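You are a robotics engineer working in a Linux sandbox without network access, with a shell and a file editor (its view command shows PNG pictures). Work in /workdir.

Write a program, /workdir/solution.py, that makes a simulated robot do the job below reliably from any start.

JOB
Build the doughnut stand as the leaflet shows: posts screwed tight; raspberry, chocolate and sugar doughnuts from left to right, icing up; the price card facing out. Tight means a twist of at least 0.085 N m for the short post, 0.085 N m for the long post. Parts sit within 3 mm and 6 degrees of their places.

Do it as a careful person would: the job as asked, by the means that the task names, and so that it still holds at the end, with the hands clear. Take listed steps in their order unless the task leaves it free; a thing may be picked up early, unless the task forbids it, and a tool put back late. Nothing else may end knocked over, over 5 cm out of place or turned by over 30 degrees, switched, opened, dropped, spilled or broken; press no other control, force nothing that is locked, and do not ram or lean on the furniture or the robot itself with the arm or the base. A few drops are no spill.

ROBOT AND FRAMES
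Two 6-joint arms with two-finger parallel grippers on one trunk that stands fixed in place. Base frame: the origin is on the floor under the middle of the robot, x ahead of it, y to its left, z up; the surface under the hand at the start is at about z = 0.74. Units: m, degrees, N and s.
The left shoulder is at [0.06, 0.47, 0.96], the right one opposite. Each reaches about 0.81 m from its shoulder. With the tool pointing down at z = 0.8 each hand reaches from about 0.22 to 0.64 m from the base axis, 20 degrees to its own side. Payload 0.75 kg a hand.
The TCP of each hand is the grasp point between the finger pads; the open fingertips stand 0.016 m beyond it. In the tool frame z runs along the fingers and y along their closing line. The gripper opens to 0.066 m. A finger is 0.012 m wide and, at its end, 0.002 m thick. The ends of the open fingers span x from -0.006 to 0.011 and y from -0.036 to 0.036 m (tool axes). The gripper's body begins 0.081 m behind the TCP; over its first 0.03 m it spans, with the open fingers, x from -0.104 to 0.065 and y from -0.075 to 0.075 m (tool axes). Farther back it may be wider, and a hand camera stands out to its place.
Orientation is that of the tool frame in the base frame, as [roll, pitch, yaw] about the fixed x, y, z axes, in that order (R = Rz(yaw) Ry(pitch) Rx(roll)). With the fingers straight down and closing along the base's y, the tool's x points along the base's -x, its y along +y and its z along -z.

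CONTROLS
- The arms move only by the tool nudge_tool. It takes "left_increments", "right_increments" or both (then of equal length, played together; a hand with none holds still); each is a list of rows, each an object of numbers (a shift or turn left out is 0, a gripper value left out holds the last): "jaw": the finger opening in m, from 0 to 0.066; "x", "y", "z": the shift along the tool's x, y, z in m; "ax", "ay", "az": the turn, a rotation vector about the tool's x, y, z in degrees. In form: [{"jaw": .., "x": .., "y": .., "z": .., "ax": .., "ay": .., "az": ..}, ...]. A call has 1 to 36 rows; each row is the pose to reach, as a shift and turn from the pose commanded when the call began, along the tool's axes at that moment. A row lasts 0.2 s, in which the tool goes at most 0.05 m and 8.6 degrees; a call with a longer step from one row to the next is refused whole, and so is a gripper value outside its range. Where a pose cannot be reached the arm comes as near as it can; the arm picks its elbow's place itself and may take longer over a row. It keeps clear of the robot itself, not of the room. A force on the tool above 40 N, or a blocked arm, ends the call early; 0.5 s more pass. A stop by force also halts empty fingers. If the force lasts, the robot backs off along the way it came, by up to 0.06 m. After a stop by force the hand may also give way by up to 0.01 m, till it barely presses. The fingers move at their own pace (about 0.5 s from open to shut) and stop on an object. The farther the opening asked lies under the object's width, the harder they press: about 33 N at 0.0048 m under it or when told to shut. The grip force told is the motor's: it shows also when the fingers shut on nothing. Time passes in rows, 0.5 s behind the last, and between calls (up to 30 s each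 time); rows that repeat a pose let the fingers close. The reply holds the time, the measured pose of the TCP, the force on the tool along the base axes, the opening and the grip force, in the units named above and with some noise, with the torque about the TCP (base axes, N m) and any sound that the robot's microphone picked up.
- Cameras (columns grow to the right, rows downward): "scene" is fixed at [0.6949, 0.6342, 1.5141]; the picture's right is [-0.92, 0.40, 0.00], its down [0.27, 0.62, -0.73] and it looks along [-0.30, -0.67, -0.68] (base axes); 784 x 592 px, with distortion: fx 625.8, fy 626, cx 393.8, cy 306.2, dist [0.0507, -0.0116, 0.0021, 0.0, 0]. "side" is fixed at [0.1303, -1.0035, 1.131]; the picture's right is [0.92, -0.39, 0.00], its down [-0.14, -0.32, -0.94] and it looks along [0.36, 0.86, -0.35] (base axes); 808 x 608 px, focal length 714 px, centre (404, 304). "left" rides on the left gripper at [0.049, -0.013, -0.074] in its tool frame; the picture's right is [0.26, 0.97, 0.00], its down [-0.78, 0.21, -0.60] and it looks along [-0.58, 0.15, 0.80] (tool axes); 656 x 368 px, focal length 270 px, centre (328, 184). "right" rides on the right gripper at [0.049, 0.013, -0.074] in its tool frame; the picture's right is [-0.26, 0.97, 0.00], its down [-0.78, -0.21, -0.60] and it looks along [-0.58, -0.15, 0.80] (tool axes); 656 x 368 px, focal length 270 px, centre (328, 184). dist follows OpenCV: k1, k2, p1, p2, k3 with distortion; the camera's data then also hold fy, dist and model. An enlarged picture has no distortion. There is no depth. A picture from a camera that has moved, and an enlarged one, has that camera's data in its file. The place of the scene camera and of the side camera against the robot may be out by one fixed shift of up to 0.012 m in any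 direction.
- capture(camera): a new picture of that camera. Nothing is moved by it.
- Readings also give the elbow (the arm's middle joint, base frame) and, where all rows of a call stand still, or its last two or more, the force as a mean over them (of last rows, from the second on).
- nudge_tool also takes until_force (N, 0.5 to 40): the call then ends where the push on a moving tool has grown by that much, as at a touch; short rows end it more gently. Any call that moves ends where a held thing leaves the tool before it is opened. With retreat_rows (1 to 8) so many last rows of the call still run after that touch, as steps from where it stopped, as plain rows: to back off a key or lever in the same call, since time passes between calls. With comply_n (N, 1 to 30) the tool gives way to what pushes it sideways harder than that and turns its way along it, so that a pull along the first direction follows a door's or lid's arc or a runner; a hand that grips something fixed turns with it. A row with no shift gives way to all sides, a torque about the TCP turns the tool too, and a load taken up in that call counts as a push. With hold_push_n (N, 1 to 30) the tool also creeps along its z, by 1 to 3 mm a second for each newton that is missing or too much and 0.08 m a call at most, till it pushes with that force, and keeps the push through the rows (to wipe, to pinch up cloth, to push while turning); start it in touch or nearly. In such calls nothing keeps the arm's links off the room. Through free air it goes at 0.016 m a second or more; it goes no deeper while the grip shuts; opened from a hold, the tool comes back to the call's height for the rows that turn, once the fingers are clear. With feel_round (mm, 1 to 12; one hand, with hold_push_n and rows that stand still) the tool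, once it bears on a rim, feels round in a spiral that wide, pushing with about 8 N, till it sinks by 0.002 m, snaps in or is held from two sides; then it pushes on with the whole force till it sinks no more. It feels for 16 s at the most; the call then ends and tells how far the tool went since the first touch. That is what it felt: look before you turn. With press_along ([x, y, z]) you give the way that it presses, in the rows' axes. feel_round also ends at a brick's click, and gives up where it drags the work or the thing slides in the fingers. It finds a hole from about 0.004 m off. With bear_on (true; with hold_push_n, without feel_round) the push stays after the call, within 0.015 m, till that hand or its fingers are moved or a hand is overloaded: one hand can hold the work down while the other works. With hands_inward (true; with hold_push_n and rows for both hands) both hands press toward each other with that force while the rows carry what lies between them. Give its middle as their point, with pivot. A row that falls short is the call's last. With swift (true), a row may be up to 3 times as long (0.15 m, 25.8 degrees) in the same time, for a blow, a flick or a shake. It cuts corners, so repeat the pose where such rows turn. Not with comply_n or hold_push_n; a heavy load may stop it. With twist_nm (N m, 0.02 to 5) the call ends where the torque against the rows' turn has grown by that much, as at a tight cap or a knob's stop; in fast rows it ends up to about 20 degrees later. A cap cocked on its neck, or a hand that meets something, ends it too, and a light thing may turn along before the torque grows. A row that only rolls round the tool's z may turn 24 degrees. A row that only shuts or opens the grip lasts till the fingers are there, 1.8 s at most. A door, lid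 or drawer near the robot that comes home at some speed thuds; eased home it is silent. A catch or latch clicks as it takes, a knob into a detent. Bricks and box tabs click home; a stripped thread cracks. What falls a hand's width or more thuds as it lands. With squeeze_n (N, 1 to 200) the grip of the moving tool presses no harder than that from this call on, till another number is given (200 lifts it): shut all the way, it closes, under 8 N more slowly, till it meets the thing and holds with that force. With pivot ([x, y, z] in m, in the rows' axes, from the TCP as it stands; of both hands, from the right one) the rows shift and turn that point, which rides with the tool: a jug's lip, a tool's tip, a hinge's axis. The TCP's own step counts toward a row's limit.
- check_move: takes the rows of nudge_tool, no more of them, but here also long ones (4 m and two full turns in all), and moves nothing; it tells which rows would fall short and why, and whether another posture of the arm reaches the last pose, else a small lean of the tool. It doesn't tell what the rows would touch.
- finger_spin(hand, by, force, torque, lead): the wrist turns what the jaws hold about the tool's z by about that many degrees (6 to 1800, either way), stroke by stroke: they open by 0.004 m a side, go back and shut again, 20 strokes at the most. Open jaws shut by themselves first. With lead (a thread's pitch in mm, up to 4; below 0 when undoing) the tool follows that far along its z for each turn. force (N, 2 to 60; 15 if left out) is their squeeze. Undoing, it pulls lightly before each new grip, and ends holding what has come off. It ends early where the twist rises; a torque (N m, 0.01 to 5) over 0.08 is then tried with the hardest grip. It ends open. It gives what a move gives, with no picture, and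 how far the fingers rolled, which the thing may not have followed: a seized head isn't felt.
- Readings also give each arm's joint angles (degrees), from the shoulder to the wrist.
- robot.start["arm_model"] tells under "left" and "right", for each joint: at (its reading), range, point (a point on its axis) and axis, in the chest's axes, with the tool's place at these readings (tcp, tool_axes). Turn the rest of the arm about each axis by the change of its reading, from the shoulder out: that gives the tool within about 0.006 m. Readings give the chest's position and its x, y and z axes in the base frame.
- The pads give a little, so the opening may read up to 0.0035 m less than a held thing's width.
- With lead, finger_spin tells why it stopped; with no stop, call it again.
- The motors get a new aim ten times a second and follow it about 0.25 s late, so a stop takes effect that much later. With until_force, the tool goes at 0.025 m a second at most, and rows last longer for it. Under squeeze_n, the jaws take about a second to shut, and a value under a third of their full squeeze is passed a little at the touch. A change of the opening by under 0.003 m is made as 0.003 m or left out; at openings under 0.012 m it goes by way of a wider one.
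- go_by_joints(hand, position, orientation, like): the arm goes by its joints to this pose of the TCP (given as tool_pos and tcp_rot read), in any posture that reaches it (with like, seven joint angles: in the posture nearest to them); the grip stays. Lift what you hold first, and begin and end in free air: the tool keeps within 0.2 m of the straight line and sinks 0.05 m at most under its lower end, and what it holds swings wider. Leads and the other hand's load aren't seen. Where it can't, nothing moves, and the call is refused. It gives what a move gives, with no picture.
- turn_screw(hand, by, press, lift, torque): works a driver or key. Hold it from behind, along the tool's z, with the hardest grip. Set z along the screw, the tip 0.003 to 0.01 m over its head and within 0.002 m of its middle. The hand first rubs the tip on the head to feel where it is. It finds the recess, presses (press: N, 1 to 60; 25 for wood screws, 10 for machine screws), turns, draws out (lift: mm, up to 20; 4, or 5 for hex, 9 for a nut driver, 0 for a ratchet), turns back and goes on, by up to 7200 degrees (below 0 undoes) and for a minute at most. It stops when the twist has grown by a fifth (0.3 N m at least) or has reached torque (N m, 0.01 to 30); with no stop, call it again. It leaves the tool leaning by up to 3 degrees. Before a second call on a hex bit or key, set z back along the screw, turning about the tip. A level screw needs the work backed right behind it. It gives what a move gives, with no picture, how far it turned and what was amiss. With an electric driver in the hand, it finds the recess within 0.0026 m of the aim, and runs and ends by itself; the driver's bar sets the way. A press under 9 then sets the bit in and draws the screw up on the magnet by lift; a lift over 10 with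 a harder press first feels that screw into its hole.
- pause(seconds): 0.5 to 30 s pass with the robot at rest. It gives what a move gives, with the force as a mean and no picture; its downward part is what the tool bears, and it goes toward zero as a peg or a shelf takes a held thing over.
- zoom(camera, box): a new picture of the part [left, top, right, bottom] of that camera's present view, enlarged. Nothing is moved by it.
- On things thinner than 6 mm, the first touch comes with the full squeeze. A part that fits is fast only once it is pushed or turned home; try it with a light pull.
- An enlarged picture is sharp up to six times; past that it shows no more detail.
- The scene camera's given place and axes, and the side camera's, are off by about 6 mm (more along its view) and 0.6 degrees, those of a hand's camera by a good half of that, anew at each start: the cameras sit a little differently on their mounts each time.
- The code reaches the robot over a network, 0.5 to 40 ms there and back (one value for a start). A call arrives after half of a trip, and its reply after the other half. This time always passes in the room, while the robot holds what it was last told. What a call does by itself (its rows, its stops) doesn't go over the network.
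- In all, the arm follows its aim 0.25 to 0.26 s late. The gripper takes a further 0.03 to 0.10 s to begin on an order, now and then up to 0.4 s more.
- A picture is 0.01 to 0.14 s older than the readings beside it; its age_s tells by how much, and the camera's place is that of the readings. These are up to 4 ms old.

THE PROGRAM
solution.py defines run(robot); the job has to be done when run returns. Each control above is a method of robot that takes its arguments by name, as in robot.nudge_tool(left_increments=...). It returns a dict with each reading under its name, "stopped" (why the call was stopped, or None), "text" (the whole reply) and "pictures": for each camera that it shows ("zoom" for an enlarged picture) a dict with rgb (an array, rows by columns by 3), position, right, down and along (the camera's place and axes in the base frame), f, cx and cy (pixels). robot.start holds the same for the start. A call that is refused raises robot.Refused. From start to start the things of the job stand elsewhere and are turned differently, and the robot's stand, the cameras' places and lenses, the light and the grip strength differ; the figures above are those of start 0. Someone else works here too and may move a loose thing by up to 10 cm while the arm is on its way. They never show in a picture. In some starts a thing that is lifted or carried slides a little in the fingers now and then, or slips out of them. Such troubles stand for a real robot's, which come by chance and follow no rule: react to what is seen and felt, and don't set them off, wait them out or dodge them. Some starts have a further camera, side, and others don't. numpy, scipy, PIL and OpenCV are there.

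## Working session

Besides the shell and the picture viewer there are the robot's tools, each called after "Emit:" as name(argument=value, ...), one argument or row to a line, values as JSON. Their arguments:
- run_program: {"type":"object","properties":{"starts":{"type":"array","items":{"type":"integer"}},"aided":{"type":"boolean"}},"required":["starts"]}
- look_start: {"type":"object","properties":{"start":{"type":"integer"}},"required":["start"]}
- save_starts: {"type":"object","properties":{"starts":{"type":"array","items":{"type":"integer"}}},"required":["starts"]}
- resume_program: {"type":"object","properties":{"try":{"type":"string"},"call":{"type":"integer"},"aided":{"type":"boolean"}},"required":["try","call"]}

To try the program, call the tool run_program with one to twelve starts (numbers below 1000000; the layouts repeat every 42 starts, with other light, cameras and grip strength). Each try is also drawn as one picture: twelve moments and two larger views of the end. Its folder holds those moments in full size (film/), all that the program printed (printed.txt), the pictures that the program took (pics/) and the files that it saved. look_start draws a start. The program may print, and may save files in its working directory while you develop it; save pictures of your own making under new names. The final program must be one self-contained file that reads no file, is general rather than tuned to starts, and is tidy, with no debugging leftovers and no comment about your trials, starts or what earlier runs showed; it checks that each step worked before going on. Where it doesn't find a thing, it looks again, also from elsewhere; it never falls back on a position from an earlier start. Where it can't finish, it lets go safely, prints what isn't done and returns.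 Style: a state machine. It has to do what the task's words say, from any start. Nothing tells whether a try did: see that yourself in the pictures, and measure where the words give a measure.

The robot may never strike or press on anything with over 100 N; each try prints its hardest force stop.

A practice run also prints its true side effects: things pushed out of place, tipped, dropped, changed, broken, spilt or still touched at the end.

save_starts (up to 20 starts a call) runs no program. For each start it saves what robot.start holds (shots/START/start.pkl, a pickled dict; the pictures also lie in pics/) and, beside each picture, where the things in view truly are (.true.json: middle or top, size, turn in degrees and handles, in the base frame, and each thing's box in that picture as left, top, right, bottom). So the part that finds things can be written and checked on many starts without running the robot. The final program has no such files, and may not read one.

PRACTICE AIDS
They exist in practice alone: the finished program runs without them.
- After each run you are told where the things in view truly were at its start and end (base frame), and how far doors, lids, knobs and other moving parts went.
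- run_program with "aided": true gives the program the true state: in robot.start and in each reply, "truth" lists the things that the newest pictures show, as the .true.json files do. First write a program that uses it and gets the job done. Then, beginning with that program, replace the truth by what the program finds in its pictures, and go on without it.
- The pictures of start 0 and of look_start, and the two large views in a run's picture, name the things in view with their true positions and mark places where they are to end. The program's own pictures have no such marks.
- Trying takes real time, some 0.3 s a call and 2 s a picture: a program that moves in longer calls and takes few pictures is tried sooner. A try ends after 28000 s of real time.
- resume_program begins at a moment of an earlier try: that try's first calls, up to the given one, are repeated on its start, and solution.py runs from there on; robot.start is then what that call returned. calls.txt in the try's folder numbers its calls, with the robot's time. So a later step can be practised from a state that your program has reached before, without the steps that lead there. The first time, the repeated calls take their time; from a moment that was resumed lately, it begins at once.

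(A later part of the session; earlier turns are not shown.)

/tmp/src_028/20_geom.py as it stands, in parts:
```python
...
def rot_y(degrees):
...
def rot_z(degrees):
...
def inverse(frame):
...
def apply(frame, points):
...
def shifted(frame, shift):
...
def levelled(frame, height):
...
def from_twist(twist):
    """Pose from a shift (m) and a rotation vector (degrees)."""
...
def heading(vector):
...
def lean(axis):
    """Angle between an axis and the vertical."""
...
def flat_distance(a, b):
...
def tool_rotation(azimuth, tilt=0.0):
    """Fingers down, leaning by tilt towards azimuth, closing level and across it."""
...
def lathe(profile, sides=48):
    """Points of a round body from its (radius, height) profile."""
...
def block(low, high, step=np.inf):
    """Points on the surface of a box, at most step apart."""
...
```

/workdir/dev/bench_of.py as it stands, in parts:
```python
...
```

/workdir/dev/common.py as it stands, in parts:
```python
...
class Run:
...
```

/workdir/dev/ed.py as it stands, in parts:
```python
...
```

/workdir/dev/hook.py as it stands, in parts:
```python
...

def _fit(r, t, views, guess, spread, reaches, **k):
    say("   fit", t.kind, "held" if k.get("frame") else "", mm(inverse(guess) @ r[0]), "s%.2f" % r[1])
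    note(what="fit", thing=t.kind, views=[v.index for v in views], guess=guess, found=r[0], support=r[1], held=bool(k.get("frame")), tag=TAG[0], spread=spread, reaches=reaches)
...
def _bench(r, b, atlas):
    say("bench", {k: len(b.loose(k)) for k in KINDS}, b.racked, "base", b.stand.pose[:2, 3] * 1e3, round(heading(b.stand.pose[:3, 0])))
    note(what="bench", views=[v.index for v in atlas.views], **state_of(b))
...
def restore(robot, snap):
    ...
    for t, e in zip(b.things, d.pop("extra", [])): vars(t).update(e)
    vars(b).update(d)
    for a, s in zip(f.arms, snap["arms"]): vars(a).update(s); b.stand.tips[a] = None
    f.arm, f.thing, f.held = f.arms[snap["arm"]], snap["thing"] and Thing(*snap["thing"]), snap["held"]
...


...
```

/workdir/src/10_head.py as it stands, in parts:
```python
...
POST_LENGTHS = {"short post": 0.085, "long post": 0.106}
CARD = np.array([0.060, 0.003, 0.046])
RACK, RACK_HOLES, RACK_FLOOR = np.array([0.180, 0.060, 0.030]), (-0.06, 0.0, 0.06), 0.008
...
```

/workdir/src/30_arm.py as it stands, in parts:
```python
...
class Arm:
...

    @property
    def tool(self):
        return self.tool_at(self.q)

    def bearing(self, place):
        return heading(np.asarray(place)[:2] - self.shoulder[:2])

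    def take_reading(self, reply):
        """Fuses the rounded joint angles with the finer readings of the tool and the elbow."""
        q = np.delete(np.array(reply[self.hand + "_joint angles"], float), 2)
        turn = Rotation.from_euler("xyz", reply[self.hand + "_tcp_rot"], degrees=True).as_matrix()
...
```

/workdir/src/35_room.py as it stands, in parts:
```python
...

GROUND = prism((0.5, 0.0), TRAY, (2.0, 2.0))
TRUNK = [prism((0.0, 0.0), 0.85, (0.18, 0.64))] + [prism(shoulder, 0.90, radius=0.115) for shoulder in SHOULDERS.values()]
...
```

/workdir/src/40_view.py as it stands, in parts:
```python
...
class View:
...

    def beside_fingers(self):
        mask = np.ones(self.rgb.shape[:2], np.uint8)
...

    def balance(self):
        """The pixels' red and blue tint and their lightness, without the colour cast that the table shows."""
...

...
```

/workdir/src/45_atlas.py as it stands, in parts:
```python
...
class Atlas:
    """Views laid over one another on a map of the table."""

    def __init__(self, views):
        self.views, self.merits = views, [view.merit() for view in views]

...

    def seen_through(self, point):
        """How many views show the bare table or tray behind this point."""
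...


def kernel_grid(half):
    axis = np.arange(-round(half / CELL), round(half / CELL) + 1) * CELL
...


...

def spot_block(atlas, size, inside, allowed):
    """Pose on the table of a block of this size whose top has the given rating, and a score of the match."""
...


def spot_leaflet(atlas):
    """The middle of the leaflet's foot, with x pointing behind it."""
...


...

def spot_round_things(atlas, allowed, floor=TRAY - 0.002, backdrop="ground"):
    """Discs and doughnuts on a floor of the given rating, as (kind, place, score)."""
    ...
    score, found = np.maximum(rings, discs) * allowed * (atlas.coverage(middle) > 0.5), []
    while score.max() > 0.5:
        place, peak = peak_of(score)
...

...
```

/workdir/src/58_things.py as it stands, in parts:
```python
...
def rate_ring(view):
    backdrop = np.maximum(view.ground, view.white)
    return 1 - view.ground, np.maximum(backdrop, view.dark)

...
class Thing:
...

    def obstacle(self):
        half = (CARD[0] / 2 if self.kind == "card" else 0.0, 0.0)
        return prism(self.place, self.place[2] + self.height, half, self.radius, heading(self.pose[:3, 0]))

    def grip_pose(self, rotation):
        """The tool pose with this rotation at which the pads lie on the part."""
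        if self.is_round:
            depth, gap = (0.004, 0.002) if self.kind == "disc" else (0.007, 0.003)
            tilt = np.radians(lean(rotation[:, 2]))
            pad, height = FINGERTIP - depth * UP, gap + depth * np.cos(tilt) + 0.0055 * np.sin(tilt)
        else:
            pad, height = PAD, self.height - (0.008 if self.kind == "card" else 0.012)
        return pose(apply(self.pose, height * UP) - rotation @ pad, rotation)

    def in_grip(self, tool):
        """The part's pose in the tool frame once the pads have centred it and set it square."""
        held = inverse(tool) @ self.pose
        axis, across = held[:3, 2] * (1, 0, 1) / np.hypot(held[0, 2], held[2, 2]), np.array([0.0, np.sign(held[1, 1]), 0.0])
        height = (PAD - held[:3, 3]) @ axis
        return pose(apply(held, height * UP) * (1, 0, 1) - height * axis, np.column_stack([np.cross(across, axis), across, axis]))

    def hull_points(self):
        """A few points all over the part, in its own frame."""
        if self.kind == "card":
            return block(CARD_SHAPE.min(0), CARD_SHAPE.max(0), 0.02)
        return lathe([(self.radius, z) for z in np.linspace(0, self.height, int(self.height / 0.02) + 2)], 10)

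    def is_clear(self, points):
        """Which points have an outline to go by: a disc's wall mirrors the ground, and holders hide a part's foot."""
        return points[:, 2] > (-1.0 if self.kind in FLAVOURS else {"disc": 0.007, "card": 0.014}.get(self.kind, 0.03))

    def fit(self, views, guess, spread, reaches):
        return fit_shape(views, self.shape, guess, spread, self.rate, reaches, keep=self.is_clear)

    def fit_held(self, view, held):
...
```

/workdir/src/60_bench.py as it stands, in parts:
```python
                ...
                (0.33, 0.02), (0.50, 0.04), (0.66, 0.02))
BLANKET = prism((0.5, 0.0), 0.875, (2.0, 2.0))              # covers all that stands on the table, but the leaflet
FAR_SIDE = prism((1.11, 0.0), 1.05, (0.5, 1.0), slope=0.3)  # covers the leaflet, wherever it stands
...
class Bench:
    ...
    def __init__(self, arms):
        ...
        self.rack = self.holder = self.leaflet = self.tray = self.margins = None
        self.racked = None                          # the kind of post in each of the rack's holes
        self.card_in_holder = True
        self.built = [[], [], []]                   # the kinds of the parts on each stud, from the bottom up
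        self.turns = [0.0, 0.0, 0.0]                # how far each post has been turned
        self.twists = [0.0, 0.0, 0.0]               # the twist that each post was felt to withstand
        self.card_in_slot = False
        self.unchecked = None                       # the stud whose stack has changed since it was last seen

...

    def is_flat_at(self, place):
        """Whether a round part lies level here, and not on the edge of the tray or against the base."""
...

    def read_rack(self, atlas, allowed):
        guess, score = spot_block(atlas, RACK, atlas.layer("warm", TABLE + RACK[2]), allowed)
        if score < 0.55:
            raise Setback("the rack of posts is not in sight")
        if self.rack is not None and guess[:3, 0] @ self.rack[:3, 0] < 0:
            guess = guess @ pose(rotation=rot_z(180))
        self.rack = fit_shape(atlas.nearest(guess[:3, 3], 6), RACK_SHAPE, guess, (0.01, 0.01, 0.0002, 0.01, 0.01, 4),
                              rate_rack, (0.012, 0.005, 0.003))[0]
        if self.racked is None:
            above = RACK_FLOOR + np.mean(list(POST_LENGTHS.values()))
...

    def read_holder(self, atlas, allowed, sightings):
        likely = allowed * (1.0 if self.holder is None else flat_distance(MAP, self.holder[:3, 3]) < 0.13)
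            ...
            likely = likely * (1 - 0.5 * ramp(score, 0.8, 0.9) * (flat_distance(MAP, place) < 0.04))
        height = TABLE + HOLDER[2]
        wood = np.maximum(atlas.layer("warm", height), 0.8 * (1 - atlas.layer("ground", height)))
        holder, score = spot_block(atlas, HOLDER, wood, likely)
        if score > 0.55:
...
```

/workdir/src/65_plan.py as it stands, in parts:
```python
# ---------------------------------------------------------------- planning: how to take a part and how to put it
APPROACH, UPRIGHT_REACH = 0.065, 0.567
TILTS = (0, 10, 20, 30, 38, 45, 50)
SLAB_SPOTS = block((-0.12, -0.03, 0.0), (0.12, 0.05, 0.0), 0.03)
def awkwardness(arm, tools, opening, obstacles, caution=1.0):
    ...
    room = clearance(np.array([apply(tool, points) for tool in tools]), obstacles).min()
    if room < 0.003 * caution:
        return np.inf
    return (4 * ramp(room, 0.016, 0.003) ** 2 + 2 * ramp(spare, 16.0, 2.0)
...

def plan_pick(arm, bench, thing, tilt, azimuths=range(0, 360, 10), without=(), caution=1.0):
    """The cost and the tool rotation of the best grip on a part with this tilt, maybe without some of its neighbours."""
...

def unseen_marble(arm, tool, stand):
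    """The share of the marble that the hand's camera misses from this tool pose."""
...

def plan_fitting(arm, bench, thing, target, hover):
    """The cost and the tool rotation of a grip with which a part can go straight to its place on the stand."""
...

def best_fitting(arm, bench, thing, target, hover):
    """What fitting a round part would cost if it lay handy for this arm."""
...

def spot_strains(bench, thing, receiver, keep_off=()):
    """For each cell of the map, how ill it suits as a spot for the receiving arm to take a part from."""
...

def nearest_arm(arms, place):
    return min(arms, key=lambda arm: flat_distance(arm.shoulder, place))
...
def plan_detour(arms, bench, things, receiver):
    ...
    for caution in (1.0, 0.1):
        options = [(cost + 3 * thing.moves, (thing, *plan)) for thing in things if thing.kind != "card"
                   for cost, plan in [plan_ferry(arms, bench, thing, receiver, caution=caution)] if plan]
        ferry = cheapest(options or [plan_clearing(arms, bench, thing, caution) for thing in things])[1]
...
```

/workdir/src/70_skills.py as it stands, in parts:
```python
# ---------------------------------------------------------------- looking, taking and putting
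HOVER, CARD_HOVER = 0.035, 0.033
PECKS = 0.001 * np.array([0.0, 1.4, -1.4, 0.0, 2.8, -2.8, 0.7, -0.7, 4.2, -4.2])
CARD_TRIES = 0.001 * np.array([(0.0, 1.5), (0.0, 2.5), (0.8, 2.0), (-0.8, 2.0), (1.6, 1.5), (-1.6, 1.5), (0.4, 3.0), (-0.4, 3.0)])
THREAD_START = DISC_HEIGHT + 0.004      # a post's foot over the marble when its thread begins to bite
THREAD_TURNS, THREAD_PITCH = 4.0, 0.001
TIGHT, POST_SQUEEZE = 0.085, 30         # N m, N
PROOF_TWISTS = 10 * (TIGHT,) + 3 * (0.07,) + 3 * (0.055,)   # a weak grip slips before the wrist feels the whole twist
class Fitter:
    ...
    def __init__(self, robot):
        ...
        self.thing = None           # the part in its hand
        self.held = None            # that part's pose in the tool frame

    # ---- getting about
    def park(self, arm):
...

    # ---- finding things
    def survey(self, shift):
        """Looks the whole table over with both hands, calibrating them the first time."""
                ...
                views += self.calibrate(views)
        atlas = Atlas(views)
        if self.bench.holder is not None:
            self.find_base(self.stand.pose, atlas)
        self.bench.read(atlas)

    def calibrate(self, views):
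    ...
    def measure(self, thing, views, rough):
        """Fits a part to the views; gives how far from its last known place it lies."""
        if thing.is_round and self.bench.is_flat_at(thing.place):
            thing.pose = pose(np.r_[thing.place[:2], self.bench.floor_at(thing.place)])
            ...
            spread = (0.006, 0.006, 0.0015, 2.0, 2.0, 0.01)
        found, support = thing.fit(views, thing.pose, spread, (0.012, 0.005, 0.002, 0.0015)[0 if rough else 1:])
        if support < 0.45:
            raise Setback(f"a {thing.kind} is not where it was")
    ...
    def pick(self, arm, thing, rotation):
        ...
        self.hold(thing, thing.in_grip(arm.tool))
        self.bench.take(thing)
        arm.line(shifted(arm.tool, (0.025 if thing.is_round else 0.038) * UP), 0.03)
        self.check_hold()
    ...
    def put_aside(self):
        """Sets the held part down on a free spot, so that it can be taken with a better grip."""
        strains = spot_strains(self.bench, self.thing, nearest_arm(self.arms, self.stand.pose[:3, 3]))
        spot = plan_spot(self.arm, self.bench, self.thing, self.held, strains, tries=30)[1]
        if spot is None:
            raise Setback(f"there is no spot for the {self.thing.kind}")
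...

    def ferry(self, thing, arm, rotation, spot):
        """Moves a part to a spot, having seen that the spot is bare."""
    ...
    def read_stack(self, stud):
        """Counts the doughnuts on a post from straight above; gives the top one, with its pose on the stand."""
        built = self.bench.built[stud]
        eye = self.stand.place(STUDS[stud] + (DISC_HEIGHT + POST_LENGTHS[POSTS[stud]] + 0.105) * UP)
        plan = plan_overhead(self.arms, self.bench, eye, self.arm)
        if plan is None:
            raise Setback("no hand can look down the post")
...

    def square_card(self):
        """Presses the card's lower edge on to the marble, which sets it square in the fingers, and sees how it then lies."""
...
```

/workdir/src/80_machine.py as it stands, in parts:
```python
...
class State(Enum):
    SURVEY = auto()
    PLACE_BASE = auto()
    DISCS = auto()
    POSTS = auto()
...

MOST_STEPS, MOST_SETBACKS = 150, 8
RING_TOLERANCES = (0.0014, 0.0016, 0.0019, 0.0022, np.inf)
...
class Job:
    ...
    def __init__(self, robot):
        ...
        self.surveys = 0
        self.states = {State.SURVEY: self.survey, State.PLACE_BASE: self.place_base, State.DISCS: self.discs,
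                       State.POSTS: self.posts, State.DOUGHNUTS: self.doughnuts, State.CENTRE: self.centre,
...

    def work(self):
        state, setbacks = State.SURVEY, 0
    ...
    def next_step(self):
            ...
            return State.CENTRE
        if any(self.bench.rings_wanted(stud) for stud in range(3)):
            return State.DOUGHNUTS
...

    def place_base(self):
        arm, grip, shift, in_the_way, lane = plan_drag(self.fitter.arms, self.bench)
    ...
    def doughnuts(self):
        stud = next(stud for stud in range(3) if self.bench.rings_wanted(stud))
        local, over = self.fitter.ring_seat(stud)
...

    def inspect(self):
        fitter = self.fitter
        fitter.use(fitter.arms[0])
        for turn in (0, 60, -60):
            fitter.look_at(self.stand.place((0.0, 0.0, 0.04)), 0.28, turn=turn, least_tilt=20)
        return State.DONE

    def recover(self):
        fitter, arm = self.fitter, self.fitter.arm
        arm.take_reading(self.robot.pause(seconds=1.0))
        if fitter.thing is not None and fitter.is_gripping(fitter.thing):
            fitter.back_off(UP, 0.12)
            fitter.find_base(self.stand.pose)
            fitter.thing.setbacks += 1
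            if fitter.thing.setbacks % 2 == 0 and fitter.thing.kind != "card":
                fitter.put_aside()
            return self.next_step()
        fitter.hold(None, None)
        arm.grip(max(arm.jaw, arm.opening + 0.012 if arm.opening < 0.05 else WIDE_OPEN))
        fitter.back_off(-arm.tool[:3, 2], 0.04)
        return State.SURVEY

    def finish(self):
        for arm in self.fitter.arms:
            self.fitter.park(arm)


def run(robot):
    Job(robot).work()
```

View /workdir/out/a.png

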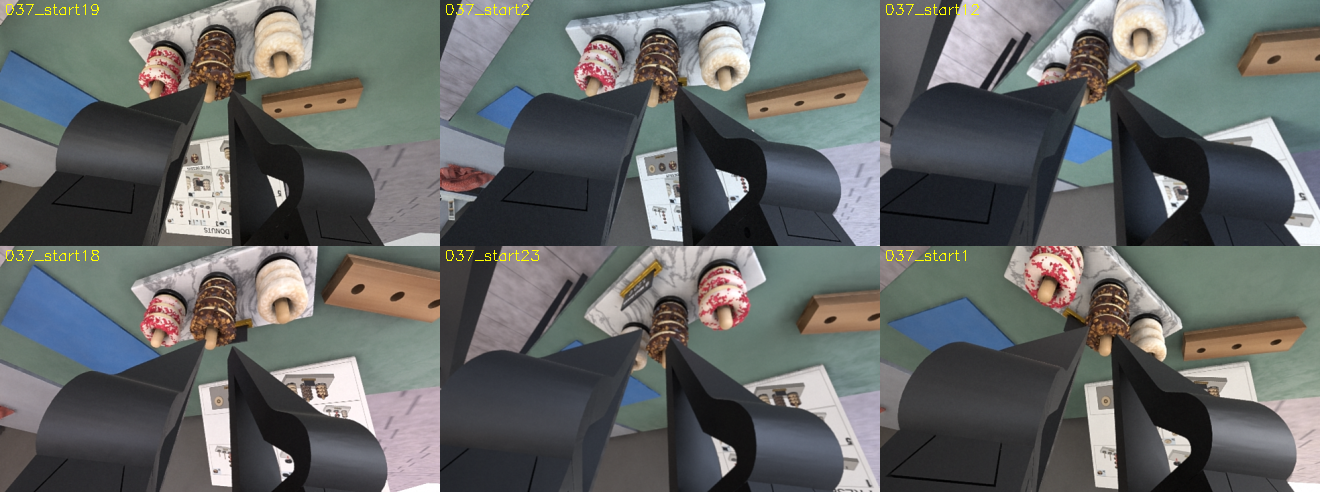

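```bash
cd /workdir/dev; cp -r ../src ../src_037; cat > e.py <<'E'
from ed import *
# ---- views
cut(40,"    def beside_fingers(self):","    def balance(self):",'''    def beside(self, shapes, camera=None):
        """The pixels that none of these convex shapes covers."""
        mask = np.ones(self.rgb.shape[:2], np.uint8)
        for shape in shapes:
            cv2.fillConvexPoly(mask, cv2.convexHull(np.clip(self.project(shape, camera), -2e4, 2e4).astype(np.int32)), 0)
        return mask

    def beside_fingers(self):
        mask = self.beside([finger_section(near, side, self.opening) + finger_section(far, side, self.opening)
                            for side in (-1, 1) for near, far in zip(FINGER, FINGER[1:])], self.arm.mount())
        margin = int(self.focal * (0.015 if self.arm.errors.any() else 0.06))
        return cv2.erode(mask, np.ones((2 * margin + 1,) * 2, np.uint8)).astype(np.float32)

''')
sub(40,'''    @property
    def warm(self):''','''    @property
    def plain(self):
        return np.maximum(self.ground, self.white)

    @property
    def warm(self):''')
sub(35,'''GROUND = prism(''','''def prism_points(part, bottom, margin):
    """Points all round an upright obstacle, from this height up."""
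    x, y, top, half_x, half_y, radius, cos, sin, _ = part
    corners = block((-half_x, -half_y, bottom), (half_x, half_y, top + margin))
    points = corners[:, None] + lathe([(radius + margin, 0.0)], 12)
    return apply(pose((x, y, 0.0), rot_z(heading((cos, sin)))), points.reshape(-1, 3))


GROUND = prism(''')
# ---- atlas
sub(45,'''    """Views laid over one another on a map of the table."""

    def __init__(self, views):
        self.views, self.merits = views, [view.merit() for view in views]''','''    """Views laid over one another on a map of the table, but for what they show of the hidden shapes."""

    def __init__(self, views, hidden=()):
        self.views, self.merits = views, [view.merit() * view.beside(hidden) for view in views]''')
cut(45,"    def seen_through(self, point):","def kernel_grid",'''    def sees_past(self, point):
        """Whether views show the bare table, tray or marble behind this point."""
        pixels = [view.project(point[None])[None] for view in self.views]
        return sum(view.sample(view.plain * view.open, pixel)[0, 0] for view, pixel in zip(self.views, pixels)) > 0.8

    def post_at(self, foot):
        """The kind of post that stands with its foot here, if any does."""
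        if not self.sees_past(foot + 0.068 * UP):
            return "short post" if self.sees_past(foot + 0.096 * UP) else "long post"
        return None


''')
cut(45,"def spot_block(atlas","def spot_leaflet",'''def spot_block(size, inside, outside, allowed):
    """Pose on the table of a block of this size, from layers that rate its top and its surroundings, and a score."""
    best = (None, 0.0)
    for yaw in range(-180, 0, 4):
        half = size[0] / 2 + 0.04
        score = correlate(inside, box_kernel(size, yaw, half)) * correlate(outside, border_kernel(size, yaw, half))
        place, score = peak_of(score * allowed)
        if score > best[1]:
            best = (pose(np.r_[place, TABLE], rot_z(yaw)), score)
    return best


def spot_standing_post(atlas, allowed):
    """The place where wood most likely stands tall."""
    wood = np.min([atlas.layer("warm", TABLE + height) for height in (0.045, 0.06, 0.075)], axis=0)
    return peak_of(correlate(wood, ring_kernel(-CELL, 0.005)) * allowed)[0]


def spot_lying_post(atlas, length, floor, allowed):
    """The pose of a post of this length that lies on this floor, and a score of the match."""
    height = floor + POST_RADIUS
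    size = np.array([length, 2 * POST_RADIUS])
    middle, score = spot_block(size, atlas.layer("warm", height), atlas.layer("plain", height), allowed)
    if middle is None:
        return None, 0.0
    brass = ndimage.maximum_filter(atlas.layer("brass", height), 5)
    ends = [pose(np.r_[middle[:2, 3], height], middle[:3, :3] @ rot_y(turn)) @ pose(-length / 2 * UP) for turn in (90, -90)]
    return max(ends, key=lambda end: at_place(brass, apply(end, FERRULE / 2 * UP))), score


''')
# ---- things
sub(58,'''    backdrop = np.maximum(view.ground, view.white)
    return 1 - view.ground, np.maximum(backdrop, view.dark)''','''    return 1 - view.ground, np.maximum(view.plain, view.dark)''')
sub(58,'''    @property
    def is_round(self):''','''    @property
    def middle(self):
        return apply(self.pose, self.height / 2 * UP)

    @property
    def is_upright(self):
        return self.pose[2, 2] > np.cos(np.radians(8.0))

    @property
    def is_round(self):''')
cut(58,"    def obstacle(self):","    def in_grip(self",'''    def obstacle(self):
        if self.kind == "card":
            return prism(self.place, self.place[2] + self.height, (CARD[0] / 2, 0.0), self.radius, heading(self.pose[:3, 0]))
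        axis = self.pose[:3, 2]
        slant = np.hypot(axis[0], axis[1])
        top = self.middle[2] + self.height / 2 * abs(axis[2]) + self.radius * slant
        return prism(self.middle, top, (self.height / 2 * slant, 0.0), self.radius, heading(axis))

    def grip_rotations(self, tilt):
        """The tool rotations with this tilt in which the pads lie square on the part."""
        if self.kind == "card":
            return [tool_rotation(heading(self.pose[:3, 0]) + turn, tilt) for turn in (0, 180)]
        if self.is_upright:
            return [tool_rotation(azimuth, tilt) for azimuth in range(0, 360, 10)]
        return [tool_rotation(heading(-way * self.pose[:3, 2]), way * tilt) for way in (1, -1)]

    def grip_pose(self, rotation):
        """The tool pose with this rotation at which the pads lie on the part."""
        if self.is_round:
            depth, gap = (0.004, 0.002) if self.kind == "disc" else (0.007, 0.003)
            tilt = np.radians(lean(rotation[:, 2]))
            pad, height = FINGERTIP - depth * UP, gap + depth * np.cos(tilt) + 0.0055 * np.sin(tilt)
        elif self.is_upright:
            pad, height = PAD, self.height - (0.008 if self.kind == "card" else 0.012)
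        else:
            pad, height = FINGERTIP - 0.0035 * UP, self.height - 0.016
        return pose(apply(self.pose, height * UP) - rotation @ pad, rotation)

''')
sub(58,'''    def fit(self, views, guess, spread, reaches):
        return fit_shape(views, self.shape, guess, spread, self.rate, reaches, keep=self.is_clear)
''','''    def fit(self, views, guess, spread, rough=True):
        """The part's pose and its support. A doughnut's topping makes its outline too ragged for a narrow search."""
        reaches = (0.012, 0.005, 0.003) if self.kind in FLAVOURS else (0.012, 0.005, 0.002, 0.0015)
        return fit_shape(views, self.shape, guess, spread, self.rate, reaches[0 if rough else 1:], keep=self.is_clear)

    def fit_fallen(self, views):
        """The pose and the support of a part that may lie on something or lean on it."""
        if not self.is_round:
            return self.fit(views, self.pose, (0.006, 0.006, 0.006, 8.0, 8.0, 0.01))
        guesses = [from_twist(np.r_[self.middle + rise * UP, slant, 0.0]) @ pose(-self.height / 2 * UP)
                   for rise in (0.0, 0.012) for slant in ((0, 0), (28, 0), (-28, 0), (0, 28), (0, -28))]
        return max((self.fit(views, guess, (0.01, 0.01, 0.01, 15.0, 15.0, 0.01)) for guess in guesses), key=lambda fit: fit[1])
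''')
# ---- bench
sub(60,'''        self.racked = None                          # the kind of post in each of the rack's holes
        self.card_in_holder = True
''','')
sub(60,"        self.card_in_slot = False\n","        self.card_in_slot = self.inspected = False\n")
cut(60,"    def is_flat_at(self, place):","    def read_rack(self",'''    def lies_flat(self, thing):
        """Whether a round part lies level on the bare table or tray, clear of all that it could lean on."""
        gaps = [footprint_gap(thing.place, part) for part in self.obstacles(but=[thing]) if part is not self.tray]
        return thing.is_upright and min(gaps) > 0.024 and not -0.008 < footprint_gap(thing.place, self.tray) < 0.028

    def wanted(self, kind):
        return PART_COUNTS[kind] - sum(kinds.count(kind) for kinds in self.built)

    def loose(self, kind):
        """The surest sightings of a kind, no more of them than are still wanted."""
        return [thing for thing in self.things if thing.kind == kind][:self.wanted(kind)]

    def missing(self, kind):
        return self.wanted(kind) - len(self.loose(kind))

    def strays(self):
        """The parts that lie awry, or on the base."""
        return [thing for kind in PART_COUNTS for thing in self.loose(kind)
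                if not thing.is_upright or self.floor_at(thing.place) == MARBLE]

    def open_floor(self):
        """The cells of the map where a loose part can be."""
        behind = apply(inverse(self.leaflet), np.dstack([MAP, np.zeros(MAP.shape[:2])]))[..., 0]
        return (self.margins > 0) & (behind < 0.2)

    def read(self, atlas):
        """Finds the fixtures anew, with the card and the round parts that lie on the table."""
        if self.tray is None:
            self.leaflet, self.margins = spot_leaflet(atlas), table_margins(atlas)
        self.tray = spot_tray(atlas)
        allowed = self.open_floor() & (footprint_gap(MAP, self.stand_obstacles()[0]) > 0.01)
        self.read_rack(atlas, allowed)
        allowed &= footprint_gap(MAP, box_on_table(self.rack, RACK)) > 0.012
        sightings = spot_round_things(atlas, allowed)
        self.read_holder(atlas, allowed, sightings)
        self.things = [Thing(kind, pose(np.r_[place, self.floor_at(place)])) for kind, place, _ in sightings
                       if footprint_gap(place, box_on_table(self.holder, HOLDER)) > 0.012]
        if not self.card_in_slot:
            self.things.append(Thing("card", self.holder @ pose((0.0, 0.0, HOLDER_FLOOR))))

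    def read_posts(self, atlas):
        """Sees which posts stand in the rack, and which stand loose on their studs."""
        feet = [self.rack @ pose((x, 0.0, RACK_FLOOR)) for x in RACK_HOLES]
        self.things += [Thing(kind, foot) for foot in feet for kind in [atlas.post_at(foot[:3, 3])] if kind]
        for stud, kinds in enumerate(self.built):
            if kinds and not self.twists[stud]:
                stands = atlas.post_at(self.stand.place(STUDS[stud] + THREAD_START * UP)) is not None
                kinds[1:], self.turns[stud] = [POSTS[stud]] * stands, self.turns[stud] * stands

    def seek(self, kind, views):
        """The likeliest sighting of a part that has fallen or has been put aside, or None."""
        known = self.stand_obstacles()[1:] + [thing.obstacle() for thing in self.things if thing.kind in POSTS]
        atlas = Atlas(views, [prism_points(part, MARBLE, 0.003) for part in known])
        allowed = self.open_floor() & (np.min([footprint_gap(MAP, part) for part in self.fixtures()[:3] + known], axis=0) > 0.003)
        for thing in self.things:
            allowed &= flat_distance(MAP, thing.place) > 0.025
        if kind in POSTS:
            place = spot_standing_post(atlas, allowed)
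            foot = np.r_[place, self.floor_at(place)]
            if atlas.post_at(foot) == kind:
                return Thing(kind, pose(foot))
            sightings = [spot_lying_post(atlas, POST_LENGTHS[kind], floor, allowed) for floor in FLOORS]
        else:
            sightings = [(pose(np.r_[place, floor]), score) for floor in FLOORS
                         for seen, place, score in spot_round_things(atlas, allowed, floor, "plain", 0.3)
                         if (seen == "disc") == (kind == "disc")]
        frame, score = max(sightings, key=lambda sighting: sighting[1], default=(None, 0.0))
        return Thing(kind, frame) if score > 0.3 else None

''')
sub(60,'''        guess, score = spot_block(atlas, RACK, atlas.layer("warm", TABLE + RACK[2]), allowed)''',
'''        guess, score = spot_block(RACK, *(atlas.layer(rating, TABLE + RACK[2]) for rating in ("warm", "ground")), allowed)''')
cut(60,"        if self.rack is not None and guess[:3, 0] @","        self.rack = fit_shape","")
cut(60,"        if self.racked is None:","    def read_holder","\n")
sub(60,'''        height = TABLE + HOLDER[2]
        wood = np.maximum(atlas.layer("warm", height), 0.8 * (1 - atlas.layer("ground", height)))
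        holder, score = spot_block(atlas, HOLDER, wood, likely)''','''        warm, ground = (atlas.layer(rating, TABLE + HOLDER[2]) for rating in ("warm", "ground"))
        holder, score = spot_block(HOLDER, np.maximum(warm, 0.8 * (1 - ground)), ground, likely)''')
sub(60,'''BLANKET = prism(''','''FLOORS = (TABLE + 0.002, TABLE + 0.014, MARBLE, MARBLE + 0.012)     # the heights at which a fallen part is sought
BLANKET = prism(''')
sub(45,'''def spot_round_things(atlas, allowed, floor=TRAY - 0.002, backdrop="ground"):''','''def spot_round_things(atlas, allowed, floor=TRAY - 0.002, backdrop="ground", least=0.5):''')
sub(45,"    while score.max() > 0.5:","    while score.max() > least:")
sub(70,'''THREAD_START = DISC_HEIGHT + 0.004      # a post's foot over the marble when its thread begins to bite
THREAD_TURNS, THREAD_PITCH = 4.0, 0.001
''','')
sub(10,'''CARD = np.array(''','''THREAD_START = DISC_HEIGHT + 0.004      # a post's foot over the marble when its thread begins to bite
THREAD_TURNS, THREAD_PITCH = 4.0, 0.001
CARD = np.array(''')
# ---- plans
sub(65,'''    if room < 0.003 * caution:
        return np.inf''','''    if room < 0.003 * caution or min(apply(tool, HAND_BODY)[:, 2].min() for tool in tools) < TABLE + 0.014:
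        return np.inf''')
cut(65,"def plan_pick(","def unseen_marble",'''def plan_pick(arm, bench, thing, tilt, without=(), caution=1.0):
    """The cost and the tool rotation of the best grip on a part with this tilt, maybe without some of its neighbours."""
    obstacles = bench.obstacles(but=(thing, *without), under=thing.place)

    def option(rotation):
        grip = thing.grip_pose(rotation)
        tools = [grip @ pose((0.0, 0.0, -back)) for back in (0.0, 0.02, APPROACH)] + [shifted(grip, 0.04 * UP)]
        return awkwardness(arm, tools, thing.open_jaw, obstacles, caution), rotation

    return cheapest(map(option, thing.grip_rotations(tilt)))


''')
cut(65,"def plan_fitting(","def best_fitting",'''def fitting_tilts(thing):
    """The tilts of the hand with which a part can be fitted."""
    return (0, -12, 12, 24) if thing.kind == "card" else TILTS[:2] if thing.kind == "disc" else TILTS[:-1]


def plan_fitting(arm, bench, thing, target, hover):
    """The cost and the tool rotation of a grip with which a part can go straight to its place on the stand."""
    def option(tilt):
        cost, rotation = plan_pick(arm, bench, thing, tilt)
        if rotation is not None:
            held = thing.in_grip(thing.grip_pose(rotation))
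            cost += abs(tilt) / 12 + 3 * (tilt > 30) + plan_put(arm, bench, thing, held, target, hover)[0]
        return cost, rotation

    return cheapest(map(option, fitting_tilts(thing) if thing.is_upright else ()))


''')
cut(65,"def spot_strains(","def nearest_arm",'''class Spots:
    """The free spots for a part, each with how ill it suits the arm that is to take the part from there."""

    def __init__(self, bench, thing, receiver, keep_off=(), within=np.inf):
        self.bench, self.thing, self.receiver, self.grip_costs = bench, thing, receiver, {}
        others = [part for part in bench.obstacles(but=[thing]) if part is not bench.tray] + list(keep_off)
        gap = np.min([footprint_gap(MAP, part) for part in others], axis=0)
        away, span = flat_distance(MAP, thing.place), flat_distance(MAP, receiver.shoulder)
        free = (gap > 0.042) & (bench.margins > 0.05) & (np.abs(footprint_gap(MAP, bench.tray)) > 0.04)
        strains = 25 * np.maximum(span - 0.56, 0.0) + 4 * ramp(gap, 0.09, 0.042) ** 2 + 2 * away
        self.strains = np.where(free & (span < within) & (away > 0.03), strains, np.inf)

    def grip_cost(self, spot):
        key, moved = tuple(spot[:2, 3]), Thing(self.thing.kind, spot)
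        if key not in self.grip_costs:
            self.grip_costs[key] = 15.0
            for tilt in TILTS:
                if plan_pick(self.receiver, self.bench, moved, tilt, without=[self.thing])[1] is not None:
                    self.grip_costs[key] = tilt / 12 + 6 * (tilt not in fitting_tilts(moved)[:4])
                    break
        return self.grip_costs[key]

    def best(self, arm, held, tries=10):
        """The cost and the pose of the best spot on which this arm can set the part down, as it holds it."""
        reach = 0.575 + HAND_LENGTH * np.sin(np.radians(lean(held[:3, 2])))
        strains, best = np.where(flat_distance(MAP, arm.shoulder) < reach, self.strains, np.inf), (np.inf, None)
        for _ in range(tries):
            place, strain = peak_of(-strains)
            if -strain + 1.0 >= best[0]:
                break
            spot = pose(np.r_[place, self.bench.floor_at(place)])
            cost = plan_put(arm, self.bench, self.thing, held, spot, 0.04, on_stand=False)[0] - strain
            if cost < best[0]:
                best = cheapest([best, (cost + self.grip_cost(spot), spot)])
            strains[flat_distance(MAP, place) < 0.03] = np.inf
        return best


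def plan_ferry(arms, bench, thing, receiver, keep_off=(), caution=1.0):
    """How to move a part to a free spot that suits the receiving arm: arm, tool rotation and spot."""
    anywhere = keep_off or thing in bench.strays()
    spots = Spots(bench, thing, receiver, keep_off,
                  np.inf if anywhere else max(flat_distance(thing.place, receiver.shoulder) - 0.04, 0.55))

    def option(arm, tilt):
        cost, rotation = plan_pick(arm, bench, thing, tilt, caution=caution)
        if rotation is None:
            return np.inf, None
        put, spot = spots.best(arm, thing.in_grip(thing.grip_pose(rotation)))
        return cost + put + tilt / 20, (arm, rotation, spot)

    return cheapest(option(arm, tilt) for arm in arms for tilt in TILTS)


''')
# ---- skills
sub(70,'''        self.held = None            # that part's pose in the tool frame
''','''        self.held = None            # that part's pose in the tool frame
        self.mishap = None          # the place where the hand last lost or missed a part
''')
sub(70,'''    # ---- finding things
''','''    def look_around(self, target, distance, tilt=10):
        """Views of the target from up to three sides."""
        self.use(nearest_arm(self.arms, target))
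        return [view for turn in (-60, 0, 60) for view in self.look_at(target, distance, [BLANKET], turn=turn, least_tilt=tilt)]

    # ---- finding things
''')
sub(70,'''        atlas = Atlas(views)
        if self.bench.holder is not None:
            self.find_base(self.stand.pose, atlas)
        self.bench.read(atlas)
''','''        atlas, bench = Atlas(views), self.bench
        if bench.holder is not None:
            self.find_base(self.stand.pose, atlas)
        bench.read(atlas)
        if not all(bench.twists):
            for place in [bench.rack[:3, 3]] + [self.stand.place(STUDS[1])] * all(bench.built):
                views += self.look_around(place + 0.06 * UP, 0.24, tilt=20)
            bench.read_posts(Atlas(views))
        for thing in list(bench.things):
            if thing.is_round and not bench.lies_flat(thing):
                self.study(thing)
        self.search(views)

    def search(self, views):
        """Seeks the parts that are missing, with a closer look at the base and at where the last mishap was."""
        missing = [kind for kind in KINDS if kind != "card" for _ in range(self.bench.missing(kind))]
        if missing:
            for place in [self.stand.pose[:3, 3]] + [self.mishap] * (self.mishap is not None):
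                views = views + self.look_around(place, 0.27, tilt=0)
        for kind in missing:
            thing = self.bench.seek(kind, views)
            if thing is not None and self.study(thing):
                self.bench.things.append(thing)

    def study(self, thing):
        """Finds from several sides how a part lies that may lean on something; tells whether it shows clearly."""
        found, support = thing.fit_fallen(self.look_around(thing.middle, 0.2))
        if support > LEAST_SUPPORT:
            thing.pose = found
        return support > LEAST_SUPPORT
''')
sub(70,"        if thing.is_round and self.bench.is_flat_at(thing.place):","        if thing.is_round and self.bench.lies_flat(thing):")
sub(70,'''        found, support = thing.fit(views, thing.pose, spread, (0.012, 0.005, 0.002, 0.0015)[0 if rough else 1:])
        if support < 0.45:''','''        found, support = thing.fit(views, thing.pose, spread, rough)
        if support < LEAST_SUPPORT:''')
sub(70,"HOVER, CARD_HOVER = 0.035, 0.033\n","HOVER, CARD_HOVER = 0.035, 0.033\nLEAST_SUPPORT = 0.45                    # the share of a part's outline that has to show where it is thought to be\n")
sub(70,"        self.bench.take(thing)\n","        self.bench.things.remove(thing)\n")
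cut(70,"        strains = spot_strains(self.bench","        if spot is None:",'''        spots = Spots(self.bench, self.thing, nearest_arm(self.arms, self.stand.pose[:3, 3]))
        spot = spots.best(self.arm, self.held, tries=30)[1]
''')
sub(70,'''    def square_card(self):''','''    def see_card(self):
        """The card as it shows at its slot, or None."""
        card = Thing("card", self.stand.pose @ pose(SLOT))
        self.arm.jaw = WIDE_OPEN
        found, support = card.fit(self.look_around(card.middle, 0.2), card.pose, (0.002, 0.001, 0.005, 8.0, 4.0, 1.0))
        return Thing("card", found) if support > LEAST_SUPPORT else None

    def square_card(self):''')
# ---- machine
sub(80,"    SURVEY = auto()\n","    SURVEY = auto()\n    TIDY = auto()\n")
cut(80,"        self.states = {State","    def work(self)",'''        self.states = {State.SURVEY: self.survey, State.TIDY: self.tidy, State.PLACE_BASE: self.place_base,
                       State.DISCS: self.discs, State.POSTS: self.posts, State.DOUGHNUTS: self.doughnuts,
                       State.CENTRE: self.centre, State.CARD: self.card, State.INSPECT: self.inspect,
                       State.RECOVER: self.recover}

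''')
sub(80,'''        built = self.bench.built
        if not any(built)''','''        built = self.bench.built
        if self.fitter.thing is None and any(not thing.setbacks for thing in self.bench.strays()):
            return State.TIDY
        if not any(built)''')
sub(80,"        if any(self.bench.rings_wanted(stud) for stud in range(3)):","        if any(self.bench.wanted(flavour) > 0 for flavour in FLAVOURS):")
sub(80,"for stud in range(3) if self.bench.rings_wanted(stud))","for stud in range(3) if self.bench.wanted(FLAVOURS[stud]) > 0)")
sub(80,'''    def place_base(self):''','''    def tidy(self):
        """Sets a part that has fallen back on the table, the right way up; one that no hand can take is left for later."""
        arms, thing = self.fitter.arms, next(thing for thing in self.bench.strays() if not thing.setbacks)
        ferry = plan_detour(arms, self.bench, [thing], nearest_arm(arms, self.stand.pose[:3, 3]))
        if ferry is None:
            thing.setbacks += 1
        else:
            self.fitter.ferry(*ferry)
        return self.next_step()

    def place_base(self):''')
cut(80,"    def inspect(self):","    def recover(self):",'''    def inspect(self):
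        """Checks that the card sits home and that each stack is still whole and true."""
        fitter, bench = self.fitter, self.bench
        fitter.find_base(self.stand.pose)
        card = fitter.see_card()
        bench.card_in_slot = card is not None and card.place[2] < MARBLE + 0.003 and lean(card.pose[:3, 2]) < 6.0
        if card is None:
            raise Setback("the card does not show in its slot")
        if not bench.card_in_slot:
            bench.things.append(card)
            return self.next_step()
        for stud in range(3):
            ring = fitter.read_stack(stud)
            if bench.wanted(FLAVOURS[stud]) > 0:
                return State.SURVEY
            bench.offsets[stud] = flat_distance(ring.place, STUDS[stud])
        bench.inspected = True
        return State.DONE

''')
sub(60,"        self.unchecked = None ","        self.offsets = [0.0, 0.0, 0.0]              # how far each top doughnut lay off its post's middle at the end\n        self.unchecked = None ")
sub(80,'''        fitter.hold(None, None)
''','''        fitter.mishap = np.r_[arm.tool[:2, 3], TABLE + 0.02]
        fitter.hold(None, None)
''')
cut(80,"    def finish(self):","def run(robot)",'''    def finish(self):
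        """Sets down what is still held, takes the hands away, and tells what is not done."""
        fitter = self.fitter
        for step in (fitter.free_hand, *(lambda arm=arm: fitter.park(arm) for arm in fitter.arms)):
            try:
                step()
            except (Setback, self.robot.Refused) as setback:
                print(f"Setback at the end: {setback}")
        print("\\n".join(f"Not done: {fault}." for fault in self.faults()) or "The doughnut stand is built.")

    def faults(self):
        bench = self.bench
        for stud, flavour in enumerate(FLAVOURS):
            if not bench.built[stud]:
                yield f"the {flavour} place has no disc"
            if not bench.twists[stud]:
                yield f"the {flavour} place has no tight post"
            elif bench.twists[stud] < TIGHT:
                yield f"the post of the {flavour} place was felt to hold only {bench.twists[stud]} N m"
            if bench.wanted(flavour) > 0:
                yield f"{bench.wanted(flavour)} {flavour} doughnuts are not on their post"
            if bench.offsets[stud] > 0.003:
                yield f"the top {flavour} doughnut lies off its post's middle"
        if not bench.card_in_slot:
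            yield "the price card is not in its slot"
        if not bench.inspected:
            yield "the last inspection"


''')
sub(70,'''    def ferry(self, thing, arm''','''    def free_hand(self):
        """Sets down whatever the hand still holds: the card on its holder, any other part on a free spot."""
        if self.thing is not None and self.is_gripping(self.thing):
            self.back_off(UP, 0.12)
            if self.thing.kind == "card":
                self.set_down(self.bench.holder @ pose((0.0, 0.0, HOLDER_FLOOR)))
            else:
                self.put_aside()

    def ferry(self, thing, arm''')
E
python3 e.py; grep -n "is_flat_at\|racked\|card_in_holder\|rings_wanted\|plan_spot\|spot_strains\|seen_through\|\.take(" ../src/*; cat resume.py build.py | cut -c1-200
```

```text
# resume.py RUN CALL [experiments]: builds solution.py that goes on from the last snapshot at or before CALL
import sys,pickle,zlib,base64,glob;sys.path.insert(0,'/workdir/dev')
import numpy as np
from common import source
def build(snap,names):
    blob=base64.b64encode(zlib.compress(pickle.dumps(snap))).decode()
    s=source()+open('/workdir/dev/hook.py').read()+f'\nimport zlib,base64\nSNAP=pickle.loads(zlib.decompress(base64.b64decode("{blob}")))\n'+''.join(open(f'/workdir/dev/{a}.py').read() for a in names)
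    compile(s,'solution.py','exec');open('/workdir/solution.py','w').write(s);print('resume at call',snap['call'],snap.get('state'),len(s)//1000,'kB')
if __name__=='__main__':
    log=pickle.load(open(sorted(glob.glob(f'/workdir/runs/{sys.argv[1]}*'))[-1]+'/log.pkl','rb'))
    snap=[e for e in log if e.get('what')=='snap' and e['call']<=int(sys.argv[2])][-1]
    snap['bench']['veins']=[e for e in log if e.get('what')=='bench'][-1]['veins'].astype(np.float16)
    build(snap,sys.argv[3:])
import sys;sys.path.insert(0,'/workdir/dev')
from common import source
s=source()
if len(sys.argv)>1:
    s+=open('/workdir/dev/hook.py').read()+''.join(open(f'/workdir/dev/{a}.py').read() for a in sys.argv[1:])
else: s=s.rstrip()+'\n'
compile(s,'solution.py','exec');open('/workdir/solution.py','w').write(s);print(len(s.splitlines()),'lines')
```

```bash
cd /workdir/dev; cat > e.py <<'E'
from ed import *
sub(60,'''        return [thing for kind in PART_COUNTS for thing in self.loose(kind)
                if not thing.is_upright or self.floor_at(thing.place) == MARBLE]''','''        return [thing for kind in PART_COUNTS for thing in self.loose(kind)
                if kind != "card" and (not thing.is_upright or self.floor_at(thing.place) == MARBLE)]''')
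sub(70,'''        if support > LEAST_SUPPORT:
            thing.pose = found
        return support > LEAST_SUPPORT
''','''        if support < LEAST_SUPPORT:
            return False
        floor = self.bench.floor_at(found[:3, 3])
        thing.pose = levelled(found, floor) if lean(found[:3, 2]) < 3.0 and abs(found[2, 3] - floor) < 0.005 else found
        return True
''')
sub(80,"MOST_STEPS, MOST_SETBACKS = 150, 8","MOST_STEPS, MOST_SETBACKS = 200, 10")
E
python3 e.py
python3 - <<'E'
s=open('hook.py').read()
s=s.replace("def _fit(r, t, views, guess, spread, reaches, **k):\n    say(\"   fit\", t.kind, \"held\" if k.get(\"frame\") else \"\",","def _fit(r, t, views, guess, spread, reaches=True, **k):\n    if TAG[0] != \"study\": say(\"   fit\", t.kind, \"held\" if k.get(\"frame\") else \"\",")
s=s.replace("for k in KINDS}, b.racked, \"base\"","for k in KINDS}, \"base\"")
s=s.replace("    vars(b).update(d)\n    for a, s in zip","    d.pop('racked', 0); d.pop('card_in_holder', 0)\n    vars(b).update(d)\n    for a, s in zip")
s+='''

def true_near(p):
    c = sorted((x for x in NOW["truth"] or [] if "centre" in x), key=lambda x: np.linalg.norm(np.array(x["centre"]) - p))[:1]
    return c and {k: v for k, v in c[0].items() if k not in ("box", "handles", "boxes")}
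wrap_call(Fitter, "study", tag=True, after=lambda r, f, t: (say("study", r, t.kind, t.middle * 1e3, "lean %.0f to %.0f" % (lean(t.pose[:3, 2]), heading(t.pose[:3, 2])), true_near(t.middle)), note(what="study", thing=t.kind, found=t.pose, ok=r)))
wrap_call(Bench, "seek", after=lambda r, b, k, v: (say("seek", k, r and r.middle * 1e3), note(what="seek", thing=k, views=[x.index for x in v], **state_of(b))))
wrap_call(Bench, "read_posts", after=lambda r, b, a: say("posts", [t.kind for t in b.things if t.kind in POSTS], b.built))
wrap_call(Fitter, "see_card", tag=True, after=lambda r, f: say("card", r and mm(inverse(f.stand.pose @ pose(SLOT)) @ r.pose)))
wrap_call(Fitter, "search", tag=True)
'''
open('hook.py','w').write(s)
E
cat > x_drop.py <<'E'

# ================= dev: lets things fall
MOST_SETBACKS = 22
DROP = dict(rows=None, rng=None, left=7, odds={"disc": 0.4, "short post": 0.45, "long post": 0.45, "card": 0.0}, ring=0.16)
_hold, _send = Fitter.hold, Arm.send
def hold(self, thing, held):
    if DROP["rng"] is None: DROP["rng"] = np.random.default_rng(int(abs(self.arms[0].errors.sum()) * 1e6))
    if thing is None: DROP["rows"] = None
    elif self.thing is None and DROP["left"] > 0 and DROP["rng"].random() < DROP["odds"].get(thing.kind, DROP["ring"]):
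        DROP["rows"], DROP["kind"] = int(DROP["rng"].integers(3, 30)), thing.kind
    _hold(self, thing, held)
def send(self, commands, **options):
    if DROP["rows"] is None or self.load is None or options: return _send(self, commands, **options)
    n = DROP["rows"]
    if len(commands) <= n:
        DROP["rows"] -= len(commands); return _send(self, commands)
    DROP["rows"] = None; DROP["left"] -= 1
    if n: _send(self, commands[:n])
    self.jaw = min(WIDE_OPEN, self.opening + 0.008)
    say("DROP", DROP["kind"], self.tool[:3, 3] * 1e3)
    _send(self, (list(commands[n:]) + list(commands[-1:]) * 3)[:3])
    self.robot.pause(seconds=1.0)
    self.grip(0.0 if self.tool[2, 3] > 0.80 and self.opening > 0.05 and False else self.jaw)
    self.opening = 0.0; self.command = None; DROP["fell"] = True
    raise Setback("dropped on purpose")
Fitter.hold, Arm.send = hold, send
_isg = Fitter.is_gripping
Fitter.is_gripping = lambda f, t: False if DROP.pop("fell", False) else _isg(f, t)
E
cat > t59.py <<'E'
from t52 import *
import time
r=Run('037_start27',globals())
for c in (1019,1036,1241):
    arms,b=bench_of(r,globals(),snap(r,c));t0=time.time();f=plan_detour(arms,b,b.loose('sugar'),arms[0])
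    print(c,f and(f[0].kind,f[0].place,f[1].hand,round(lean(f[2][:,2])),f[3][:2,3]),round(time.time()-t0,1))
# lying posts
arms,b=bench_of(r,globals(),snap(r,406));b.things=[t for t in b.things if t.is_round]
for p in((.55,.45),(.68,.45),(.55,.2),(.4,.5),(.55,.0)):
    row=[]
    for az in range(0,360,45):
        t=Thing('short post',pose((*p,TABLE+.007),rot_z(az)@rot_y(90))@pose((0,0,-.042)));b.things.append(t)
        c,f=plan_ferry(arms,b,t,arms[0]);b.things.pop()
        row.append(f and f"{f[0].hand[0]}{round(lean(f[1][:,2]))}:{c:.0f}")
    print(p,row)
for name in('037_start19','037_start13','037_start27'):
    r=Run(name,globals())
    for n in [n for n in r.notes if n['what']=='bench' and n['views']][:3]:
        atlas=Atlas([r.view(i) for i in n['views']])
        print(name,n['built'],[atlas.post_at(apply(n['pose'],s+THREAD_START*UP)) for s in STUDS],[atlas.post_at(apply(n['rack'],(x,0,RACK_FLOOR))) for x in RACK_HOLES])
E
python3 t59.py | cut -c1-300
```

```text
1019 ('sugar', array([ 0.58, -0.32,  0.75]), 'right', 30, array([ 0.55, -0.  ])) 10.7
1036 ('sugar', array([ 0.58, -0.32,  0.75]), 'right', 30, array([ 0.55, -0.  ])) 10.7
1241 None 1.5
(0.55, 0.45) ['l10:3', 'l10:3', 'l10:3', 'l30:5', None, 'l30:5', 'l10:3', 'l10:3']
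(0.68, 0.45) [None, None, None, 'l30:4', 'l30:3', None, None, None]
(0.55, 0.2) [None, None, 'l30:5', 'l30:5', 'l30:4', 'l30:5', None, None]
(0.4, 0.5) ['l10:3', 'l10:3', 'l10:3', 'l20:4', None, 'l20:5', 'l10:3', 'l10:3']
(0.55, 0.0) [None, None, 'l45:7', 'l30:5', 'l38:8', 'r30:10', 'r45:11', None]
037_start19 [[], [], []] [None, None, None] ['long post', 'short post', 'short post']
037_start19 [['disc', 'short post', 'raspberry', 'raspberry', 'raspberry'], ['disc', 'long post'], ['disc', 'short post']] ['short post', 'long post', 'short post'] [None, None, None]
037_start19 [['disc', 'short post', 'raspberry', 'raspberry', 'raspberry'], ['disc', 'long post'], ['disc', 'short post']] ['short post', 'long post', 'short post'] [None, None, None]
037_start13 [[], [], []] [None, None, None] ['long post', 'short post', 'short post']
037_start13 [['disc', 'short post'], ['disc', 'long post'], ['disc']] ['short post', 'long post', None] [None, 'short post', None]
037_start13 [['disc', 'short post'], ['disc', 'long post'], ['disc']] ['short post', 'long post', None] [None, 'short post', None]
037_start27 [[], [], []] [None, None, None] ['long post', 'short post', 'short post']
037_start27 [['disc', 'short post', 'raspberry', 'raspberry', 'raspberry'], ['disc', 'long post'], ['disc', 'short post']] ['short post', 'long post', 'short post'] [None, None, None]
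037_start27 [['disc', 'short post', 'raspberry', 'raspberry', 'raspberry'], ['disc', 'long post'], ['disc', 'short post']] ['short post', 'long post', 'short post'] [None, None, None]
```

```bash
cd /workdir/dev; cat > e.py <<'E'
from ed import *
sub(65,"receiver, keep_off=(), within=np.inf):","receiver, keep_off=()):")
sub(65,"np.where(free & (span < within) & (away > 0.03), strains, np.inf)","np.where(free & (away > 0.04), strains, np.inf)")
cut(65,"    anywhere = keep_off or","    def option(arm, tilt):\n        cost, rotation = plan_pick(arm, bench, thing, tilt, caution",'''    spots = Spots(bench, thing, receiver, keep_off)

''')
sub(65,'''for thing in things if thing.kind != "card"
''','''for thing in things if thing.kind != "card" and thing.moves < MOST_MOVES
''')
sub(65,"APPROACH, UPRIGHT_REACH = 0.065, 0.567\n","APPROACH, UPRIGHT_REACH, MOST_MOVES = 0.065, 0.567, 5\n")
E
python3 e.py; python3 t59.py 2>&1 | head -3; cd ..; python3 dev/build.py x_drop
```

```text
1019 ('sugar', array([ 0.58, -0.32,  0.75]), 'right', 30, array([ 0.55, -0.  ])) 10.9
1036 ('sugar', array([ 0.58, -0.32,  0.75]), 'right', 30, array([ 0.55, -0.  ])) 11.1
1241 ('sugar', array([ 0.38, -0.12,  0.74]), 'right', 30, array([ 0.55, -0.  ])) 3.5
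2739 lines
```

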